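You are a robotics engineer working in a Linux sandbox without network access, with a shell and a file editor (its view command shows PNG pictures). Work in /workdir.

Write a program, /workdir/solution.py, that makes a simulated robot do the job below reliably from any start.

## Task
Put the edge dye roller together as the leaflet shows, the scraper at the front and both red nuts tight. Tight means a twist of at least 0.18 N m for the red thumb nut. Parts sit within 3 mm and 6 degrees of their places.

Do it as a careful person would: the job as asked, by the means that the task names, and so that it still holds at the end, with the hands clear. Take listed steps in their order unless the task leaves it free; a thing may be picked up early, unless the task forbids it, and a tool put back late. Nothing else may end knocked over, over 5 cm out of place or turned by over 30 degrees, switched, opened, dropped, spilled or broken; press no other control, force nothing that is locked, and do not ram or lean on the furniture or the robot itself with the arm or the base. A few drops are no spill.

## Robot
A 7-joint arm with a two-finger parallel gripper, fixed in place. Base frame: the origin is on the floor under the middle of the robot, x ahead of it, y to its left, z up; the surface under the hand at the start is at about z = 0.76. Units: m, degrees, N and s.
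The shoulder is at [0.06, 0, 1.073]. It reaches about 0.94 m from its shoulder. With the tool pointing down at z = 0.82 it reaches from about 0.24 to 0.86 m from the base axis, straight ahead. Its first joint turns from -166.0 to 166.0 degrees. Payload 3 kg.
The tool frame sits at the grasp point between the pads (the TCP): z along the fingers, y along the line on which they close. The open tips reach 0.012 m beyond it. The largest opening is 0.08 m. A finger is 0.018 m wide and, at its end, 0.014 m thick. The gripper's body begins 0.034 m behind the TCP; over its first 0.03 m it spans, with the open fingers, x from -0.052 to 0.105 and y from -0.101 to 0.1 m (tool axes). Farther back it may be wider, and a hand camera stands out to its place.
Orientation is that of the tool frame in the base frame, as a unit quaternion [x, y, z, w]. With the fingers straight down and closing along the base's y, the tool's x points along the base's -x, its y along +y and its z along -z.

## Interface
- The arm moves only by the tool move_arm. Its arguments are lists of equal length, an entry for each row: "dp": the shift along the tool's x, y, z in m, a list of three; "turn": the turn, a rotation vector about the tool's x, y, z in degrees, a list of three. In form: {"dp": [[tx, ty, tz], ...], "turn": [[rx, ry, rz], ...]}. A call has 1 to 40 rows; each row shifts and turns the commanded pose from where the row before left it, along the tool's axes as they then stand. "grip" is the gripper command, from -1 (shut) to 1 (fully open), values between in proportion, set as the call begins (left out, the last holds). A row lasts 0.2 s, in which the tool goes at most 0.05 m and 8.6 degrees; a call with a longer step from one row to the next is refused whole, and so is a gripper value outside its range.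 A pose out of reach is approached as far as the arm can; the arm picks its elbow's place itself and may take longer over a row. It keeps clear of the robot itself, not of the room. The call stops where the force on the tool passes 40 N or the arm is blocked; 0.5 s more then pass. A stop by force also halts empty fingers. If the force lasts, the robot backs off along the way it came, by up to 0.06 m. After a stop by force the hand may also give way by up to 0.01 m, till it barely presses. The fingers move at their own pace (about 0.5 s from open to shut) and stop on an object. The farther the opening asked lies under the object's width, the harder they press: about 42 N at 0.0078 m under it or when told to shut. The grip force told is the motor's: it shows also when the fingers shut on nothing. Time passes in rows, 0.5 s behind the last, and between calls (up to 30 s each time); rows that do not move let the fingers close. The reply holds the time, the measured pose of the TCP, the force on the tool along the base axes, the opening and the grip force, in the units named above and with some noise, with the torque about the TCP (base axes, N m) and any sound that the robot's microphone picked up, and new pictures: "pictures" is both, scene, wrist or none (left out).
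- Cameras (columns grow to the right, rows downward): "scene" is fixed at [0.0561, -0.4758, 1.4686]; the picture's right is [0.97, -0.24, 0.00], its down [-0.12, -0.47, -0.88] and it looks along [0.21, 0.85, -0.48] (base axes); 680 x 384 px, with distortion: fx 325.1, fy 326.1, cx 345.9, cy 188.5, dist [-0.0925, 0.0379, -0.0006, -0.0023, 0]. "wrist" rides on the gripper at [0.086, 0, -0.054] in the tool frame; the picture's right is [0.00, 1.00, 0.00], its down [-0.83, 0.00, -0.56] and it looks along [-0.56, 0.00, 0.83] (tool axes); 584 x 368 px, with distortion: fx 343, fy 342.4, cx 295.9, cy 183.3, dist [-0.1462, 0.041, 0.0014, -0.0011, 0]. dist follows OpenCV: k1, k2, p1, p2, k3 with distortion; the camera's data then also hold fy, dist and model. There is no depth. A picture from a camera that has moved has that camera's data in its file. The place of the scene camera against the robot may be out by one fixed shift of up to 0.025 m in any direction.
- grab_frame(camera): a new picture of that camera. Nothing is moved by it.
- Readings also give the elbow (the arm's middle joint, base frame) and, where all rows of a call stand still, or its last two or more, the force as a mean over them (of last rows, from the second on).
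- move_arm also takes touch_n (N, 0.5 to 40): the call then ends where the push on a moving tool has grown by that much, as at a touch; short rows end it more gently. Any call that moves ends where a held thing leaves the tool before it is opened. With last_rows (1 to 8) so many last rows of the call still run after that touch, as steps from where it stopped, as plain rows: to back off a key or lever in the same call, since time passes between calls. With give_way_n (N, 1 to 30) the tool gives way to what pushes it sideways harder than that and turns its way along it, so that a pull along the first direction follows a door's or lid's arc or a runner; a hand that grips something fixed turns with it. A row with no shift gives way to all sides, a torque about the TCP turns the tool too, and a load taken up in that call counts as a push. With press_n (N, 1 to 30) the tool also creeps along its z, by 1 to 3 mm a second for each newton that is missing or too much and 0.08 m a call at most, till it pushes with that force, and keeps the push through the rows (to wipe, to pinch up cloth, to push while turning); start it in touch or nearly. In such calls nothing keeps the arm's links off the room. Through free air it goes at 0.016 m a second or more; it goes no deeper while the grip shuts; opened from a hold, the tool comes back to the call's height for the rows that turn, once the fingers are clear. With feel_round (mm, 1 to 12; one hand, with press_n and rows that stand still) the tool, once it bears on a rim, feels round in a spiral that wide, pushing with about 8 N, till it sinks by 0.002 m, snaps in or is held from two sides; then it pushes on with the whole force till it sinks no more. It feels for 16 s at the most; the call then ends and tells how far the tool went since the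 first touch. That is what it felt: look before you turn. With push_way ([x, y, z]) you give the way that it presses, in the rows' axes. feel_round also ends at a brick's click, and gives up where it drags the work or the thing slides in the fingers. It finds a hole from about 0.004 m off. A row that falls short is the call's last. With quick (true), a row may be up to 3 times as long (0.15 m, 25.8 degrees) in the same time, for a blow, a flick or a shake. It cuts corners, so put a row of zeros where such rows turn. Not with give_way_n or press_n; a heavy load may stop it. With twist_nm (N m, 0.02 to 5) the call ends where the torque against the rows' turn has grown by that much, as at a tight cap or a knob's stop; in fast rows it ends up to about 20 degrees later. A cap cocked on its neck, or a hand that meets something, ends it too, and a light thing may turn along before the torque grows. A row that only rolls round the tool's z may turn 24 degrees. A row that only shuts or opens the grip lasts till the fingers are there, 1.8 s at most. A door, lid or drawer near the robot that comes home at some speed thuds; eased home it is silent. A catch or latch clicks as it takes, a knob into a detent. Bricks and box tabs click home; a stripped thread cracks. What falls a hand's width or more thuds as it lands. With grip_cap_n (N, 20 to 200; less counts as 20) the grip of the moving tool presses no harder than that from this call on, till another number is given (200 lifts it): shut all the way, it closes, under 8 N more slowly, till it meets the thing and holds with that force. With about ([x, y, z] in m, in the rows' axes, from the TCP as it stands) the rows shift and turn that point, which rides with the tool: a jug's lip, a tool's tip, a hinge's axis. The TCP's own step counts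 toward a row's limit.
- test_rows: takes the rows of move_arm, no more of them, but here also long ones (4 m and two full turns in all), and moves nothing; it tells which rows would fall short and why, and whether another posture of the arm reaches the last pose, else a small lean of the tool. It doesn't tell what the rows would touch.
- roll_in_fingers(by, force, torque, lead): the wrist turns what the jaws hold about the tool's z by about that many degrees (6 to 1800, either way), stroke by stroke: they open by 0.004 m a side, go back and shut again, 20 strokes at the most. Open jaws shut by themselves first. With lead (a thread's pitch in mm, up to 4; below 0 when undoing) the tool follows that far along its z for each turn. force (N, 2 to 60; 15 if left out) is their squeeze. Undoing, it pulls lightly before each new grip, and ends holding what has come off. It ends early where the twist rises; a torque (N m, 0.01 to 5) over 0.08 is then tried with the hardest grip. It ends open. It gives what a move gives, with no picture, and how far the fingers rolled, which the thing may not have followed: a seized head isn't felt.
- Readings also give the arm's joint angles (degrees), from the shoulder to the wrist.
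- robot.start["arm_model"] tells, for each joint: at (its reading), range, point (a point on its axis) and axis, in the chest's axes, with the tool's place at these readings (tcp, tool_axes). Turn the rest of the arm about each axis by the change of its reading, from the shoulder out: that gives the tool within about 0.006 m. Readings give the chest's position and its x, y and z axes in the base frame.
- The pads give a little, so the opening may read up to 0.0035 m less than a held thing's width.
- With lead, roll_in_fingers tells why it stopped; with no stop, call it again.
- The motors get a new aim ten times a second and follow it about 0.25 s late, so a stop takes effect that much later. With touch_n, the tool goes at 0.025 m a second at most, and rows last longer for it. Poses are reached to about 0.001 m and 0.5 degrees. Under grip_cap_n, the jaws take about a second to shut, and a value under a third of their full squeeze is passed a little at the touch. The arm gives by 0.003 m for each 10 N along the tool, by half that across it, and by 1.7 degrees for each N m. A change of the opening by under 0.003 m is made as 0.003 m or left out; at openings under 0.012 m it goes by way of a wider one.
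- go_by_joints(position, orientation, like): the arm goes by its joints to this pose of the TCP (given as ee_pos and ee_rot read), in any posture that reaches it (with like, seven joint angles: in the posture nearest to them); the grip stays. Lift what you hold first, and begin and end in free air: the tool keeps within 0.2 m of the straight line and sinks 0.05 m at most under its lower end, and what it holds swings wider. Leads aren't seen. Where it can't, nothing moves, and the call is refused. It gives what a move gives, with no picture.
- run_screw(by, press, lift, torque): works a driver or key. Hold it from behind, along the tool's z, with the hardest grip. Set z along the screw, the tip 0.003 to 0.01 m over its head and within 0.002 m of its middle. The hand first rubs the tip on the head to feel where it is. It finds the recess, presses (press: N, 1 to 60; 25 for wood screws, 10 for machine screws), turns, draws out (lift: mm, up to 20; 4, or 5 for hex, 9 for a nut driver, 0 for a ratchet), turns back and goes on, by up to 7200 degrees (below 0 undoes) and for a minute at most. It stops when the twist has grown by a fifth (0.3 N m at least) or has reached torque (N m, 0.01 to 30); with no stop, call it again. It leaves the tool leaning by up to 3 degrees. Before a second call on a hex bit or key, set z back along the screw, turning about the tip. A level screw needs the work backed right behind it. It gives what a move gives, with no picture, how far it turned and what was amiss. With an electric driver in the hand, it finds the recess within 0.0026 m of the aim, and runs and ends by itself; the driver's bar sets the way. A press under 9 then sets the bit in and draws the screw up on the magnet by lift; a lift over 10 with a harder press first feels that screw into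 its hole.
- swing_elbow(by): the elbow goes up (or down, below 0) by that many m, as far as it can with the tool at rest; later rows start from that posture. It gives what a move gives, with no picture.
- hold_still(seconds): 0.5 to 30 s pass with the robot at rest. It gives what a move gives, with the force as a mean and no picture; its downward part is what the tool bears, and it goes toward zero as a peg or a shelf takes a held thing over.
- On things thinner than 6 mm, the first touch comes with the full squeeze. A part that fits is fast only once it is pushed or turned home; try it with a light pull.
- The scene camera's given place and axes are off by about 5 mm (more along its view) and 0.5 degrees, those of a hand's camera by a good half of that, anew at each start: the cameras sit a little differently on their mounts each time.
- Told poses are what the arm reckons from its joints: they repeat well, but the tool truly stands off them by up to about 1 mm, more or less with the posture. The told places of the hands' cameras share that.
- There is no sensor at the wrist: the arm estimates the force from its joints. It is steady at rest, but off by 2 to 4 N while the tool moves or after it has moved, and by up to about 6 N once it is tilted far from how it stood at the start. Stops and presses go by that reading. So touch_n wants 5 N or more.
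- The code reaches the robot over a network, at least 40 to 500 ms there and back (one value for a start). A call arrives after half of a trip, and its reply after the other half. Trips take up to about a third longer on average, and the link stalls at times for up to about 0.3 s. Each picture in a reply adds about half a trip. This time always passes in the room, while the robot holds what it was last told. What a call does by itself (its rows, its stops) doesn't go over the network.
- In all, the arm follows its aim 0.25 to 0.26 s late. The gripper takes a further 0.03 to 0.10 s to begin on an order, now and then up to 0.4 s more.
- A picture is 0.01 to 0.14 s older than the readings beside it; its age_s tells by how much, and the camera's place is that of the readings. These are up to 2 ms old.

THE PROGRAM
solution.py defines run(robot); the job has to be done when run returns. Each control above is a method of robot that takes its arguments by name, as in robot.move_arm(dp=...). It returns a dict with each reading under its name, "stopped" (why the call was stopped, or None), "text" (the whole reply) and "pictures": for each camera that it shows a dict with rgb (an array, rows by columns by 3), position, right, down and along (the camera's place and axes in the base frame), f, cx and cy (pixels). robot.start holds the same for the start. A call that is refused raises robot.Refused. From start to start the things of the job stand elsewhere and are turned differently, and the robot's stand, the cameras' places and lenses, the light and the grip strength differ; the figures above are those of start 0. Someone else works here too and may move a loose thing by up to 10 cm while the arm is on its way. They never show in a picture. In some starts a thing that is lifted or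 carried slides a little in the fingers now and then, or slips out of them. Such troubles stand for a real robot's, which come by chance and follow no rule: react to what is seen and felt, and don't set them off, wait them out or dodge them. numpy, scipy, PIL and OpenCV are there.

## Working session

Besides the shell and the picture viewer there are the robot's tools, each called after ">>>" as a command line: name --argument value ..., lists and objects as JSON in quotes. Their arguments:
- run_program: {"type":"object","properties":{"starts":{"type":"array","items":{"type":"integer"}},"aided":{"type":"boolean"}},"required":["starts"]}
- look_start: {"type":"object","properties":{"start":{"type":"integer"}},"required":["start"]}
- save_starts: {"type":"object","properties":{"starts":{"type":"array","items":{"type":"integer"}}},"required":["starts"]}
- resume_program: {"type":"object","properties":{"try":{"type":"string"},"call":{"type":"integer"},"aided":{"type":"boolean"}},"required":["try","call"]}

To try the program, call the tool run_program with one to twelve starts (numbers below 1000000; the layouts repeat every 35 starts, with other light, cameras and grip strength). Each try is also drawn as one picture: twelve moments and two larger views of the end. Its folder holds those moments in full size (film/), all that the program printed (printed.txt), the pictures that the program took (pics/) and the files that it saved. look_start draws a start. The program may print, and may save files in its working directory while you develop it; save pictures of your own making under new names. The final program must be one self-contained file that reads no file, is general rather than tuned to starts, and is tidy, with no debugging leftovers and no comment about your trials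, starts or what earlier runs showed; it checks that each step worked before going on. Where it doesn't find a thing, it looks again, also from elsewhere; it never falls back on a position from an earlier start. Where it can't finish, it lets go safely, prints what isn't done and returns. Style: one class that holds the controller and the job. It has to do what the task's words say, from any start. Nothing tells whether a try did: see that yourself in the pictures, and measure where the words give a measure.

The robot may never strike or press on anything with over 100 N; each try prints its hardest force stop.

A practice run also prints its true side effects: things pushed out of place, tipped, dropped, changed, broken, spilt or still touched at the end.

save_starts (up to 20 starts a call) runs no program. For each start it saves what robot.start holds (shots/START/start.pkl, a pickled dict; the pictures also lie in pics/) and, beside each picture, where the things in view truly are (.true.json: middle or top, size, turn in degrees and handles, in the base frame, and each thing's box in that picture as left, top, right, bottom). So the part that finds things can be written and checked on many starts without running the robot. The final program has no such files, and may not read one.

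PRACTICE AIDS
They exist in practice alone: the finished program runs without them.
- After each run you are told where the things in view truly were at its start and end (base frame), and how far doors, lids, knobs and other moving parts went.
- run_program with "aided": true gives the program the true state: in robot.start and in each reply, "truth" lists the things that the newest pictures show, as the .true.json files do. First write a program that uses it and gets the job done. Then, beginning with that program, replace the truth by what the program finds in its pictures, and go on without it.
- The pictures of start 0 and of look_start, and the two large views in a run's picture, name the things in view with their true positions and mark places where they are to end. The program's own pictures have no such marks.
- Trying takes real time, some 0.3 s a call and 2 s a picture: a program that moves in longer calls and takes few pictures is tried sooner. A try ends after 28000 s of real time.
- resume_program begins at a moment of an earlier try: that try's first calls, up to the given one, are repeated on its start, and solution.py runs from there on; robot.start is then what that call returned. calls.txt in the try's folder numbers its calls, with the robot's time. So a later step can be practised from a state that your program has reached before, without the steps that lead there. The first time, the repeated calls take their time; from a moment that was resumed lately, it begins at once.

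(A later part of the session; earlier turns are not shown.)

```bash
    poses[:, :3, 3] += points
    ball = middle + Rotation.random(24, 0).apply(np.resize(thinned(kind.coloured, 24), (24, 3)) - middle)
    tint = by_colour(poses, ball)
    turns = [spin(vector, 1) @ shift(*-middle) for vector in
             Rotation.random(max(300, 2400 // len(kind.twins)), 0).as_rotvec(degrees=True)]
    for _ in range(3):
        gap = np.linalg.norm(points - points[tint.argmax()], axis=1)
        near = points[np.argsort(-tint * (gap < 30))[:200]]
        if tint.max() > 0.12:
            moves = np.tile(np.eye(4), (len(near), 1, 1))
            moves[:, :3, 3] = near
            yield likeliest(kind.form, (moves @ turn for turn in turns), by_colour, by_outline, 12, 6)
        tint = tint * (gap > 1.3 * kind.form.radius + 10)


''')
s=s.replace('''    for body in others:
        points = points[distance(body.form.solids, place(inverse(body.pose), points[::1])) > 1] if False else points
''','')
s=s.replace('edge_share(body, views, others, 1.1)[0]','edge_share(body, views, others, 1.1)')
open(p,'w').write(s)

p='/workdir/src/e_robot.py'; s=open(p).read()
a=s.index('    def posture('); b=s.index('    def glide(')
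s=s[:a]+'''    def posture(self, tool):
        """Spare reach in mm, the last joint's angle, and how far the wrist's joints are from their limits."""
        down = tool[..., :3, 2]
        link = flange = tool[..., :3, 3] - self.hand_length * down - self.shoulder
        for _ in range(4):
            out = unit(link - dot(link, down)[..., None] * down)
            wrist = flange - self.wrist_offset * out
            span = np.linalg.norm(wrist, axis=-1)
            bend = np.arccos(np.minimum(1, (self.forearm ** 2 + span ** 2 - self.upper_arm ** 2) / (2 * self.forearm * span)))
            dip, side = bend[..., None] + np.radians(self.forearm_dip), unit(np.cross(Z, wrist))
            link = unit(np.cos(dip) * wrist + np.sin(dip) * np.cross(side, wrist))
        low, high = self.roll_range
        middle = (low + high) / 2
        roll = middle + wrap(np.degrees(np.arctan2(dot(out, tool[..., :3, 1]), -dot(out, tool[..., :3, 0]))) - middle)
        pitch, swivel = angle_between(link, down), angle_between(np.cross(out, down), side)
        free = np.min([roll - low, high - roll, pitch - 5, 170 - pitch, 135 - swivel, (span - 300) / 3], 0)
        return self.upper_arm + self.forearm - span, roll, free

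    def reaches(self, tool, spare=2.5, free=10):
        posture = self.posture(tool)
        return (posture[0] >= spare) & (posture[2] >= free)

'''+s[b:]
s=s.replace('''        self.base = None
        self.fixtures = []
        self.parts = []
        self.held = None
''','''        self.board = None
        self.base = None
        self.fixtures = []
        self.parts = []
        self.held = None
        self.shunned = []
''')
s=s.replace('''            if self.held and self.width < max(self.held.grasp.width - 4.5, 0.7):''','''            if self.held and not self.grips(self.held.grasp):''')
s=s.replace('''    def obstacles(self, *but):''','''    def grips(self, grasp):
        return max(grasp.width - 4.5, 0.7) < self.width < grasp.width + 2.5

    def others(self, part):
        return [self.base] + [other for other in self.parts if other is not part]

    def obstacles(self, *but):''')
s=s.replace('return [body for body in self.fixtures + self.parts if','return [body for body in self.fixtures + self.others(None) if')
s=s.replace('''        if self.base is None:
            return self.glide(self.tool, target)''','''        if self.board is None:
            return self.glide(self.tool, target)''')
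s=s.replace('level = self.base.pose[2, 3] + height','level = self.board[2, 3] + height').replace('porch = self.on_base(0, -90, height)','porch = self.on_board(0, -90, height)')
s=s.replace('if all(self.reaches(pose, 0.5, 2) for pose in poses[1:]) and','if self.reaches(np.array(poses[1:]), 0.5, 2).all() and')
s=s.replace('USUAL_WOOD if self.base is None else wood_colour(view, self.base.pose)','USUAL_WOOD if self.board is None else wood_colour(view, self.board)')
s=s.replace('''            poses = self.room_along([tool], self.width) >= 15 and self.route(tool)''','''            poses = (self.board is None or self.room_along([tool], self.width) >= 15) and self.route(tool)''')
a=s.index('    def on_base('); b=s.index('    def find_base(')
s=s[:a]+'''    def on_board(self, x, y, z):
        return place(self.board, (x, y, z))

    def set_board(self, pose):
        self.board = pose
        self.fixtures = [Record(form=form, pose=pose) for form in (HOLDERS, ROOM)]

    def set_base(self, pose):
        """Take a new measure of the base's place, for the seated parts too."""
        self.base = Record(form=BASE, pose=levelled(pose))
        for part in self.parts:
            if part.seat is not None:
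                part.pose = self.base.pose @ part.seat

'''+s[b:]
a=s.index('        spots = np.array(list(product(np.arange(-27.0')
s=s[:a]+'''        spots = np.array(list(product(np.arange(-27.0, 28, 3), repeat=2)))
        starts = [(pose, 0) for pose in lying_guesses(BASE_KIND, *resting(BASE), [view], rough, spots)
                  if pose[:3, 1] @ rough[:3, 1] > 0.8]
        if not starts:
            return False
        self.set_base(best_fit(BASE, starts, (6, 6, 4, 0.2, 0.2, 4), [view], [])[1])
        self.set_board(self.base.pose)
        views = [view] + [self.look_at(self.on_board(0, 0, 30), 230, self.board[:3, :3] @ toward)
                          for toward in ((0, 0.8, -1), (0.6, 0.2, -1), (0, 0, -1), (-0.6, 0.2, -1))]
        for reaches in ((12, 8, 5), (4, 3, 2, 2)):
            belief = prior(levelled(self.base.pose), (6, 6, 4, 0.02, 0.02, 3))
            self.mount = fit([(self.base, belief)], views, (), reaches, self.mount)
        self.set_board(levelled(self.base.pose))
        share = edge_share(self.base, views[1:])
        log("base", self.base.pose[:3, 3], turn_of(self.base.pose), "mount", offset(np.eye(4), self.mount), share)
        if share < 0.4:
            self.board, self.mount = None, np.eye(4)
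        return self.board is not None

    def track_base(self, view):
        """Follow the base's small shifts by one more picture; tell whether it was seen in its place."""
        share, pose = best_fit(BASE, [(self.base.pose, 0)], (1.5, 1.5, 0.7, 0.1, 0.1, 0.4), [view], self.parts,
                               reaches=(10, 6, 3, 2, 2))
        log("  base", share, offset(self.base.pose, pose))
        if share > 0.35:
            self.set_base(pose)
        return share > 0.35

    def check_base(self):
        """Make sure of the base's place, and look for it on the board if it has been pushed away."""
        axes = self.board[:3, :3]
        if not self.track_base(self.look_at(place(self.base.pose, 30 * Z), 260, axes @ (0, 0.2, -1))):
            views = [self.look_at(self.on_board(70 * side, -20, 0), 330, axes @ (0, 0.15, -1), axes[:, 0]) for side in SIDES]
            starts = [(pose, 0) for pose in lying_guesses(BASE_KIND, *resting(BASE), views, self.board, SPOTS)]
            share, pose = best_fit(BASE, starts + [(self.base.pose, 0)], (6, 6, 2, 0.1, 0.1, 4), views, [])
            log("BASE SOUGHT", share, offset(self.base.pose, pose))
            if share > 0.3:
                self.set_base(pose)
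'''
open(p,'w').write(s)
EOF
cat > src/f_find.py <<'EOF'

    # ------------------------------------------------------------ finding the parts

    def candidates(self, kind, views, spots, thorough):
        """Groups of poses in which the pictures may show a part of this kind, the likeliest first."""
        others = self.others(None)
        if thorough:
            groups, sigmas = tumbled_guesses(kind, views, self.board, spots, others), (5, 5, 5, 10, 10, 10)
        else:
            groups = (lying_guesses(kind, *rest, views, self.board, spots) for rest in kind.rests)
            sigmas = (4, 4, 2, 2, 2, 4)
        for poses in groups:
            found = [Record(kind=kind, form=kind.form, pose=pose, seat=None) for pose in poses]
            for body in found:
                fit([(body, prior(body.pose, sigmas))], views, others, (9, 7, 5, 3, 2) if thorough else (5, 3, 2))
                body.quality = quality(body, views, others)
            yield sorted(found, key=lambda body: -body.quality)

    def is_free(self, body):
        """Whether nothing else that is known takes up this part's place."""
        return clearance(place(body.pose, body.form.core), self.obstacles(body)) > -1.5

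    def missing(self, kind):
        return len(kind.seats) - sum(part.kind is kind for part in self.parts)

    def pick_out(self, kinds, views, spots, thorough=False):
        """Add those of the missing parts that the pictures show; doubtful ones get a closer look."""
        doubtful = []
        for kind in filter(self.missing, kinds):
            for group in self.candidates(kind, views, spots, thorough):
                for body in group:
                    if self.missing(kind) and self.is_free(body):
                        if body.quality > SURE:
                            self.parts.append(body)
                        elif body.quality > 0.5 * SURE:
                            doubtful.append(body)
                if not self.missing(kind):
                    break
        for body in sorted(doubtful, key=lambda body: -body.quality)[:4]:
            if self.missing(body.kind) and self.is_free(body) and self.inspect(body):
                self.parts.append(body)
        for part in self.parts:
            if part.seat is None:
                log("  ", part.kind.name, offset(np.eye(4), inverse(self.board) @ part.pose), round(part.quality, 2))

    def survey(self):
        """Look the board over, from other places if need be, till all parts are known."""
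        axes = self.board[:3, :3]
        for y, pitch, span in ((-40, 0.15, 310), (-80, -0.1, 260), (0, 0.6, 260)):
            if any(map(self.missing, KINDS)):
                views = [self.look_at(self.on_board(x, y, 0), span, axes @ (lean, pitch, -1), axes[:, 0])
                         for x, lean in ((-270, 0.1), (-150, -0.2), (40, 0), (210, 0))]
                self.pick_out(KINDS, views, SPOTS)
                self.pick_out(KINDS, views, SPOTS, thorough=True)

    def inspect(self, part):
        """Measure a loose part from near by and from two sides, which way round too; tell whether it is there."""
        middle = place(part.pose, part.form.middle)
        outward = unit((middle - self.shoulder) * (1, 1, 0))
        views = [self.look_at(middle, 190, -Z + 0.25 * outward + 0.3 * side * np.cross(Z, outward)) for side in SIDES]
        starts = [(part.pose, 0)] + [(part.pose @ spin_about(part.form.middle, axis, 180), handicap)
                                     for axis, handicap in ((Z, 0.01), (X, 0.04), (Y, 0.04))]
        pose = best_fit(part.form, starts, (4, 4, 2, 3, 3, 4), views, self.others(part))[1]
        part.quality = quality(Record(kind=part.kind, form=part.form, pose=pose), views, self.others(part))
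        log("inspect", part.kind.name, part.quality, offset(part.pose, pose))
        if part.quality > LIKELY:
            part.pose = pose
        return part.quality > LIKELY

    def lose(self, part):
        """Forget where a part was, and look for it round that place."""
        self.parts = self.others(part)[1:]
        last = place(inverse(self.board) @ part.pose, part.form.middle) * (1, 1, 0)
        axes, near = self.board[:3, :3], SPOTS[np.linalg.norm(SPOTS - last[:2], axis=1) < 160]
        views = [self.look_at(self.on_board(*last), 300, axes @ (*lean, -1), axes[:, 0])
                 for lean in ((-0.4, 0.1), (0, 0.45), (0.4, 0.1))]
        self.pick_out([part.kind], views, near)
        self.pick_out([part.kind], views, near, thorough=True)
EOF
cat > src/g_hands.py <<'EOF'

    # ------------------------------------------------------------ planning

    def strain(self, kind, pose, tools, lift):
        """A cost for the lean of each grasp with the part at this pose; endless where the hand cannot get there."""
        tools = pose @ tools
        lean = angle_between(tools[:, :3, 2], -Z)
        lowest = place_all(tools, HAND_CORNERS)[..., 2].min(1)
        good = (lean < 56) & (lowest > place(pose, kind.form.skin)[:, 2].min() + 0.3)
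        for tool in (tools, raised(tools, lift), tools @ shift(0, 0, -APPROACH)):
            good[good] = self.reaches(tool[good])
        return np.where(good, (lean / 15) ** 2, np.inf), self.posture(tools)[1]

    def best_grasp(self, part, pose, goals, lead, short=0.0):
        """The easiest way to take the part at this pose and set it on one of the goals, or None."""
        kind = part.kind
        costs, roll = self.strain(kind, pose, kind.tools, 50)
        for tool in self.shunned:
            costs += 12 * np.exp(-np.square(np.linalg.norm((pose @ kind.tools - tool)[:, :3, :3], axis=(1, 2)) / 0.5))
        usable = np.flatnonzero(np.isfinite(costs))
        table = []
        for goal in goals:
            more, roll_there = self.strain(kind, self.base.pose @ goal, kind.tools[usable], lead + 16)
            table.append((kind.costs + costs)[usable] + more + 0.01 * abs(roll_there - roll[usable]))
        table = np.reshape(table, (len(goals), len(usable)))
        best, ways_in = None, {}
        for g, k in zip(*np.unravel_index(np.argsort(table, axis=None)[:6000], table.shape)):
            cost, grasp = table[g, k], kind.grasps[usable[k]]
            if cost >= (best.cost if best else np.inf):
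                break
            if k not in ways_in:
                ways_in[k] = self.way_in(part, pose, grasp)
            room, opening = ways_in[k]
            if cost + tightness(room) < (best.cost if best else np.inf):
                put = raised(self.base.pose @ goals[g] @ grasp.tool, short)
                cost += tightness(room) + tightness(self.room_along(
                    [put, raised(put, lead), put @ shift(0, 0, -20)], min(80, grasp.width + RELEASE), part))
                if cost < (best.cost if best else np.inf):
                    best = Record(cost=cost, grasp=grasp, goal=goals[g], opening=opening, lead=lead, short=short, room=room)
        return best

    def way_in(self, part, pose, grasp):
        """The room that the fingers have on their way round the part at this pose, and the opening that gives most."""
        itself = Record(form=part.form, pose=np.eye(4))
        best = (0, 0)
        for width in {min(80, max(13, grasp.width + slack)) for slack in (18, 12, 7)}:
            tools = [grasp.tool @ shift(0, 0, -back) for back in (0, 15, APPROACH)]
            room = min(clearance(place(tool, hand_skin(width)), [itself]) for tool in tools)
            if room > max(1.5, best[0]):
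                best = max(best, (min(room, self.room_along([pose @ tool for tool in tools], width, part)), width))
        return best

    def parking(self, part):
        """Poses in the base's frame, the upright ones first, in which a part can be set down on free parts of the board."""
        radius = part.form.radius
        spots = place(self.board, list(product(np.arange(-260.0, 261, 10), np.arange(radius - 130, 70 - radius, 10), [8])))
        bodies = self.others(part) + self.fixtures[:1]
        room = np.min([distance(body.form.solids, place(inverse(body.pose), spots)) for body in bodies], 0) - radius
        merit = np.where(room > 6, np.minimum(room, 45) - 0.06 * np.linalg.norm(spots - self.shoulder, axis=1), -np.inf)
        first = spots[merit.argmax()]
        second = spots[np.where(np.linalg.norm(spots - first, axis=1) > 120, merit, -np.inf).argmax()]
        return [inverse(self.base.pose) @ shift(*spot - 8 * Z) @ spin(Z, yaw) @ rest
                for rest, _ in part.kind.rests for spot in (first, second) for yaw in range(0, 360, 30)]

    def next_move(self, part, goals):
        """A move that takes the part to its seat, or else to a parking place from which fewer moves lead there."""
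        lead, short = part.kind.lead, part.kind.slides_home
        untried = self.parking(part)
        for _ in range(4):
            plan = self.best_grasp(part, part.pose, goals, lead, short)
            if plan:
                plan.final = any(goal is plan.goal for goal in goals) and lead == part.kind.lead
                return plan
            onward = [self.best_grasp(part, self.base.pose @ pose, goals, lead, short) for pose in untried]
            least = min((plan.cost for plan in onward if plan), default=0)
            goals = [pose for pose, plan in zip(untried, onward) if plan and plan.cost < least + 10]
            untried = [pose for pose, plan in zip(untried, onward) if not plan or plan.cost >= least + 10]
            lead, short = 0, 0
        return None

    # ------------------------------------------------------------ taking and putting

    def take(self, part, plan):
        """Grip the part as planned and lift it clear."""
        grasp, name = plan.grasp, part.kind.name
        self.set_fingers(plan.opening)
        self.travel(part.pose @ grasp.tool @ shift(0, 0, -APPROACH))
        view = self.snap()
        pose = best_fit(part.form, [(part.pose, 0)], (2, 2, 0.7, 0.7, 0.7, 2), [view], self.others(part))[1]
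        log("refit", name, quality(Record(kind=part.kind, form=part.form, pose=pose), [view], self.others(part)), offset(part.pose, pose))
        if quality(Record(kind=part.kind, form=part.form, pose=pose), [view], self.others(part)) < 0.7 * LIKELY:
            raise Mishap(f"the {name} is not where it was")
        part.pose, target = pose, pose @ grasp.tool
        self.shunned.append(target)
        self.settle(target @ shift(0, 0, -APPROACH), 0.8)
        thin = place(pose, part.form.skin)[:, 2].max() - place(target, HAND_CORNERS)[:, 2].min() < 5
        touched = self.go(target @ shift(0, 0, -8), 4, touch_n=8) or self.go(raised(target, -3 * thin), 2, touch_n=7)
        if np.linalg.norm(offset(self.tool, target)[:3]) > 4.5:
            raise Mishap(f"the fingers met something at the {name}")
        self.settle(raised(self.tool, 0.4) if touched or thin else target, 0.5, 3)
        self.set_fingers(0)
        log("gripped", self.width, self.reply["grip_force"], self.force, offset(target, self.tool))
        if not self.grips(grasp):
            raise Mishap(f"the {name} was not gripped")
        self.held, part.in_hand, part.grasp = part, inverse(self.tool) @ part.pose, grasp
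        self.go(raised(self.tool, 30), 6)

    def sight(self, plan):
        """Measure the held part and the base in one picture: the tool's pose that sets the part on its goal."""
        part, view = self.held, self.snap()
        middle = place(part.in_hand, part.form.middle)
        gravity = -Z @ view.tool[:3, :3] * (1, 0, 1)
        starts = [(view.tool @ shift(*slide * gravity + ahead * X) @ spin_about(middle, Y, tip) @ part.in_hand,
                   0.08 * any((slide, ahead, tip)) + 0.002 * abs(tip))
                  for slide, ahead, tip in product((0, 6, 12), (0, -5, 5), (0, -10, 10))]
        share, part.pose = best_fit(part.form, starts, (3, 1.5, 3, 1, 4, 1), [view], self.others(part), view.tool)
        log("sight", part.kind.name, share, offset(part.in_hand, inverse(view.tool) @ part.pose))
        if share < 0.3:
            raise Mishap(f"the {part.kind.name} does not lie in the fingers as it should")
        part.in_hand = inverse(view.tool) @ part.pose
        if plan.final and not self.track_base(view):
            raise Mishap("the base is not where it was")
        log("  off", offset(self.base.pose @ plan.goal, part.pose))
        return self.base.pose @ plan.goal @ inverse(part.pose) @ self.tool

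    def put(self, plan):
        """Bring the held part over its goal, line it up by sight and lower it till it sits."""
        part, lead = self.held, plan.lead
        self.travel(raised(self.base.pose @ plan.goal @ inverse(part.in_hand), lead + 22))
        for _ in range(3):
            target = self.sight(plan)
            if not self.reaches(target, 0.5, 2) or self.room_along([raised(target, lead + 8)], self.width) < 0:
                break
            self.go(raised(target, lead + 16), 4)
            self.settle(raised(target, lead + 15), 0.6)
            for height in (lead + 9, lead + 3, *np.arange(lead - 14, 10, -24), -1.5):
                target = self.sight(plan)
                if self.go(raised(target, height), 2, touch_n=7):
                    break
            for may_feel in (plan.final, plan.final, False):
                log("  lowered", offset(target, self.tool), self.force)
                if (self.tool - target)[2, 3] < 2 + plan.short:
                    return
                if may_feel:
                    self.follow([self.tool] * 2, press_n=7, feel_round=3, push_way=(-Z @ self.tool[:3, :3]).tolist())
                    target = self.sight(plan)
            self.go(raised(self.tool, lead + 20 - (self.tool - target)[2, 3]), 6)
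        raise Mishap(f"the {part.kind.name} does not go into its place")

    def release(self, plan):
        part, self.held = self.held, None
        part.pose = self.base.pose @ plan.goal
        self.set_fingers(max(13, part.grasp.width + RELEASE))
        self.go(self.tool @ shift(0, 0, -APPROACH), 8)

    def put_aside(self):
        """Set the held part down on a free part of the board, in the grip that it has."""
        part, options = self.held, []
        for goal in self.parking(part):
            tool = self.base.pose @ goal @ inverse(part.in_hand)
            cost = self.strain(part.kind, self.base.pose @ goal, inverse(part.in_hand)[None], 30)[0][0]
            if np.isfinite(cost) and self.room_along([raised(tool, 10)], self.width + RELEASE) > 4:
                options.append((cost + 0.01 * abs(self.posture(tool)[1] - self.posture(self.tool)[1]), goal, tool))
        if not options:
            raise Mishap(f"no place to set the {part.kind.name} down")
        _, goal, tool = min(options, key=lambda option: option[0])
        self.travel(raised(tool, 30))
        self.go(raised(tool, -8), 2, touch_n=7)
        self.release(Record(goal=goal))

    def sits(self, part, goal, views):
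        """Whether the pictures show the part at its goal, and nowhere near by much better."""
        pose, others = self.base.pose @ goal, self.others(part)
        there, fitted = best_fit(part.form, [(pose, 0)], (0.5, 0.5, 0.3, 0.7, 0.7, 0.7), views, others, reaches=(4, 2, 2))
        starts = [(raised(pose, height), 0) for height in (0, 4, 8)]
        near, part.pose = best_fit(part.form, starts, (2, 2, 3, 4, 4, 3), views, others)
        log("sits", part.kind.name, there, near, offset(pose, fitted), offset(pose, part.pose))
        return there > max(0.35, 0.8 * near) and is_close(part.form, pose, fitted)
EOF
cat > src/h_nuts.py <<'EOF'

    # ------------------------------------------------------------ tightening

    def nut_stroke(self, nut):
        """Where a long tightening stroke begins, with as little lean as will reach, and how many degrees it spans."""
        axis = self.base.pose @ shift(*nut.seat[:2, 3])
        for lean in (0, 4, -4, 8, -8, 14, -14, 22, -22, 30, -30):
            holds = [spin(Z, -angle) @ shift(0, 0, 95 + abs(lean) / 8) @ spin(Y, 180 + lean) for angle in range(0, 360, 6)]
            good = 2 * [self.reaches(axis @ hold, free=15) and self.reaches(raised(axis @ hold, 25))
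                        and self.room_along([axis @ hold], NUT_OPENING, nut) > 1.5 for hold in holds]
            for count in (31, 25, 20, 15, 10):
                starts = [hold for k, hold in enumerate(holds) if all(good[k:k + count])]
                if starts:
                    log("stroke", lean, count)
                    return min(starts, key=lambda hold: abs(self.posture(axis @ hold)[1] + 3 * count + 45)), 6 * (count - 1)
        raise Mishap("a nut is out of reach")

    def measure_nut(self, nut):
        """Look at a nut on its stud: the stud's axis, and the nut's height above the floor."""
        view = self.snap()
        self.track_base(view)
        starts = [(raised(nut.pose, step), 0) for step in (0, -2, 2)]
        share, pose = best_fit(NUT, starts, (0.7, 0.7, 2, 0.3, 0.3, 0.3), [view], self.others(nut), reaches=(6, 4, 2))
        x, y, z = (inverse(self.base.pose) @ pose)[:3, 3]
        log("  nut", share, np.array([x, y, z - PLATE_TOP, pose[2, 3]]))
        if share < 0.3:
            raise Mishap("a nut is not on its stud")
        nut.seat = shift(*nut.seat[:2, 3], z)
        return self.base.pose @ shift(x, y), pose[2, 3]

    def turn_nut(self, axis, hold, span, twist):
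        """One stroke in a fresh grip, up to a twist; tell how far it went."""
        self.settle(axis @ hold, 0.4, 3)
        self.set_fingers(0, grip_cap_n=NUT_GRIP)
        if abs(self.width - 27) > 4:
            raise Mishap("a nut was not gripped")
        start = self.tool
        f0, t0 = self.force, self.reply["torque"][2]
        self.follow([axis @ shift(0, 0, -PITCH * angle / 360) @ spin(Z, -angle) @ hold
                     for angle in np.linspace(0, span, span // 8 + 2)[1:]], twist_nm=twist)
        turned = (20 - offset(start, self.tool)[5]) % 360 - 20
        log("stroke", turned, self.width, self.reply["grip_force"], f0, self.force, t0, self.reply["torque"][2])
        self.set_fingers(NUT_OPENING, grip_cap_n=200)
        self.go(axis @ hold)
        return turned

    def tighten(self, nut):
        """Turn a nut down till the fingers slip on it and it withstands the test twist.

        The grip is capped so that the fingers slip at about twice the twist asked for."""
        hold, span = self.nut_stroke(nut)
        self.set_fingers(NUT_OPENING)
        self.travel(raised(self.base.pose @ shift(*nut.seat[:2, 3]) @ hold, 25))
        if self.go(self.measure_nut(nut)[0] @ hold, 4, touch_n=8):
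            raise Mishap("the fingers met something at a nut")
        turned, heights = 0, []
        for _ in range(4500 // span):
            axis, height = self.measure_nut(nut)
            earlier = [then for angle, then in heights if angle < turned - 280]
            heights.append((turned, height))
            if earlier and earlier[-1] - height < 0.3 and nut.seat[2, 3] < PLATE_TOP + 2:
                if self.turn_nut(axis, hold, 54, TWIST) < 45:
                    self.go(raised(self.tool, 25), 8)
                    return
            turned += max(self.turn_nut(axis, hold, span, 3 * TWIST), span / 2)
        raise Mishap("a nut does not come tight")
EOF
cat > src/z_run.py <<'EOF'

    # ------------------------------------------------------------ the job

    def choose(self, kind, goals):
        """The loose part of this kind that is nearest to its seat or easiest to take."""
        self.survey()
        loose = [part for part in self.parts if part.kind is kind and part.seat is None]
        if not loose:
            raise Mishap(f"the {kind.name} was not found")
        plans = [len(loose) > 1 and self.best_grasp(part, part.pose, goals, kind.lead) for part in loose]
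        ranks = [(np.linalg.norm((part.pose - self.base.pose @ goals[0])[:2, 3]) > 25, plan.cost if plan else np.inf)
                 for part, plan in zip(loose, plans)]
        return loose[ranks.index(min(ranks))]

    def make_room(self, part):
        """The plan that takes the nearest loose part away from one that cannot be gripped."""
        points = place(part.pose, part.form.skin)
        neighbours = [other for other in self.others(part)[1:] if other.seat is None and other.kind.name != "scraper"]
        for other in sorted(neighbours, key=lambda other: clearance(points, [other], 200)):
            if clearance(points, [other], 200) < 90 and self.inspect(other):
                plan = self.best_grasp(other, other.pose, self.parking(other)[:24], 0)
                if plan:
                    plan.final = False
                    return other, plan
        raise Mishap(f"no way to grip the {part.kind.name}")

    def recover(self, part):
        """After a mishap: set down what is still held, get the hand clear and find the part again."""
        if self.held and self.grips(self.held.grasp):
            try:
                self.go(raised(self.tool, 20), 6)
                self.put_aside()
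            except Mishap as mishap:
                log("ASIDE FAILED", mishap)
                if self.grips(self.held.grasp):
                    raise
        if self.held:
            part.pose, self.held = self.tool @ part.in_hand, None
        self.set_fingers(max(self.width + RELEASE, 20))
        self.go(self.tool @ shift(0, 0, -25), 8)
        self.parts = self.others(part)[1:]
        self.check_base()
        self.lose(part)

    def install(self, kind, seat):
        """Set one part of this kind on its seat."""
        goals, self.shunned = [seat @ twin for twin in kind.twins], []
        for _ in range(10):
            part = self.choose(kind, goals)
            try:
                if not self.inspect(part):
                    raise Mishap(f"the {kind.name} is not where it was")
                seated = [goal for goal in goals if is_close(part.form, self.base.pose @ goal, part.pose)]
                if seated:
                    part.seat = seated[0]
                    return part
                plan = self.next_move(part, goals)
                if plan is None:
                    log("NO GRASP", kind.name)
                    part, plan = self.make_room(part)
                log("plan" if plan.final else "PARK", part.kind.name, plan.cost, plan.room, plan.opening, offset(np.eye(4), plan.grasp.tool), offset(np.eye(4), plan.goal))
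                self.take(part, plan)
                self.put(plan)
                self.release(plan)
                if plan.final:
                    view = self.snap()
                    if self.track_base(view) and self.sits(part, plan.goal, [view]):
                        part.seat = plan.goal
                        return part
                    log("NOT SITTING")
            except (Mishap, self.robot.Refused) as mishap:
                log("MISHAP", mishap)
                self.recover(part)
        raise Mishap(f"the {kind.name} is not in its place")

    def run(self):
        try:
            self.find_base()
            nuts = []
            for kind in KINDS:
                for seat in kind.seats:
                    part = self.install(kind, seat)
                    if kind is THUMB_NUT:
                        nuts.append(part)
                        self.tighten(part)
            self.tighten(nuts[0])
            self.go(raised(self.tool, 50))
            print("DONE")
        except Mishap as mishap:
            print("Not finished:", mishap)


def run(robot):
    DyeRollerJob(robot).run()
EOF
python - <<'EOF'
p='/workdir/src/b_parts.py'; s=open(p).read()
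s=s.rstrip('\n')+'''


def tightness(room):
    """The cost of having only so much room round the hand."""
    return 20 / min(room, 8) - 2.5 if room > 1.5 else np.inf


def is_close(form, first, second):
    """Whether two poses of a part are the same, for the purposes of the job."""
    moved = np.linalg.norm(place(first, form.middle) - place(second, form.middle))
    return moved < 2.5 and np.linalg.norm(offset(first, second)[3:]) < 5


'''
s=s.replace('USUAL_WOOD =','SURE, LIKELY = 0.55, 0.45\nUSUAL_WOOD =')
open(p,'w').write(s)
p='/workdir/src/e_robot.py'; s=open(p).read()
s=s.replace('''    def set_fingers(self, width):
        for _ in range(2):
            self.follow([self.tool], grip=float(np.clip(width / 40 - 1, -1, 1)))''','''    def set_fingers(self, width, **options):
        width = min(width, 80)
        for _ in range(2):
            self.follow([self.tool], grip=float(width / 40 - 1), **options)''')
open(p,'w').write(s)
p='/workdir/src/zz_dev.py'; s=open(p).read()
s=s.replace('base=job.base and job.base.pose,','base=job.base and job.base.pose, board=job.board,')
s=s.replace('''    job.fixtures = [job.base] + [Record(form=form, pose=job.base.pose) for form in (HOLDERS, ROOM)]''','''    job.set_board(state.get("board", state["base"]))''')
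open(p,'w').write(s)
EOF
sed -i 's/wood_colour(view,job.base.pose)/wood_colour(view,job.board)/' tools/tr.py
sh build.sh && time python -c "
import solution as s
for k in s.KINDS: print(k.name,len(k.grasps),k.costs.min())"
```

```text
dye tank 15360 6.483459809916746
scraper 16074 7.876834944504117
bearing block 9576 6.483459809916746
roller 3720 6.483459809916746
fence plate 16780 6.828522374087249
thumb nut 10764 7.3827550595162705
real	0m8.395s
user	0m7.127s
sys	0m1.413s
```

```bash
cd /workdir && ls && wc -l src/*.py && cat build.sh && ls tools runs
```

```text
build.sh
exp
pics
runs
shots
solution.py
src
src_old1
src_old2
start0
tools
view
  202 src/a_geometry.py
  172 src/b_parts.py
  152 src/c_vision.py
  176 src/d_search.py
  268 src/e_robot.py
   78 src/f_find.py
  178 src/g_hands.py
   66 src/h_nuts.py
   94 src/z_run.py
   61 src/zz_dev.py
 1447 total
cat /workdir/src/*.py $1 > /workdir/solution.py
runs:
002_start1
004_start0
005_start0
006_start2
007_start0
008_start0
009_start0
009_start10
009_start16
009_start17
009_start2
009_start21
009_start22
009_start25
009_start3
009_start4
009_start5
009_start7
010_start1
010_start11
010_start12
010_start13
010_start14
010_start15
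010_start18
010_start19
010_start20
010_start6
010_start8
010_start9
011_start23
011_start24
011_start26
011_start27
011_start28
011_start29
011_start30
011_start31
011_start32
011_start33
011_start34
012_start0
013_start0
014_start0
015_start0
016_start0
017_start0
018_start0
019_start1
019_start10
019_start11
019_start12
019_start13
019_start2
019_start4
019_start5
019_start6
019_start7
019_start8
019_start9

tools:
bundle.py
col.py
det.py
dev.py
dims.py
lay.py
mont.py
ortho.py
sheet.py
t1.py
t2.py
t3.py
t4.py
t5.py
t6.py
tr.py
```

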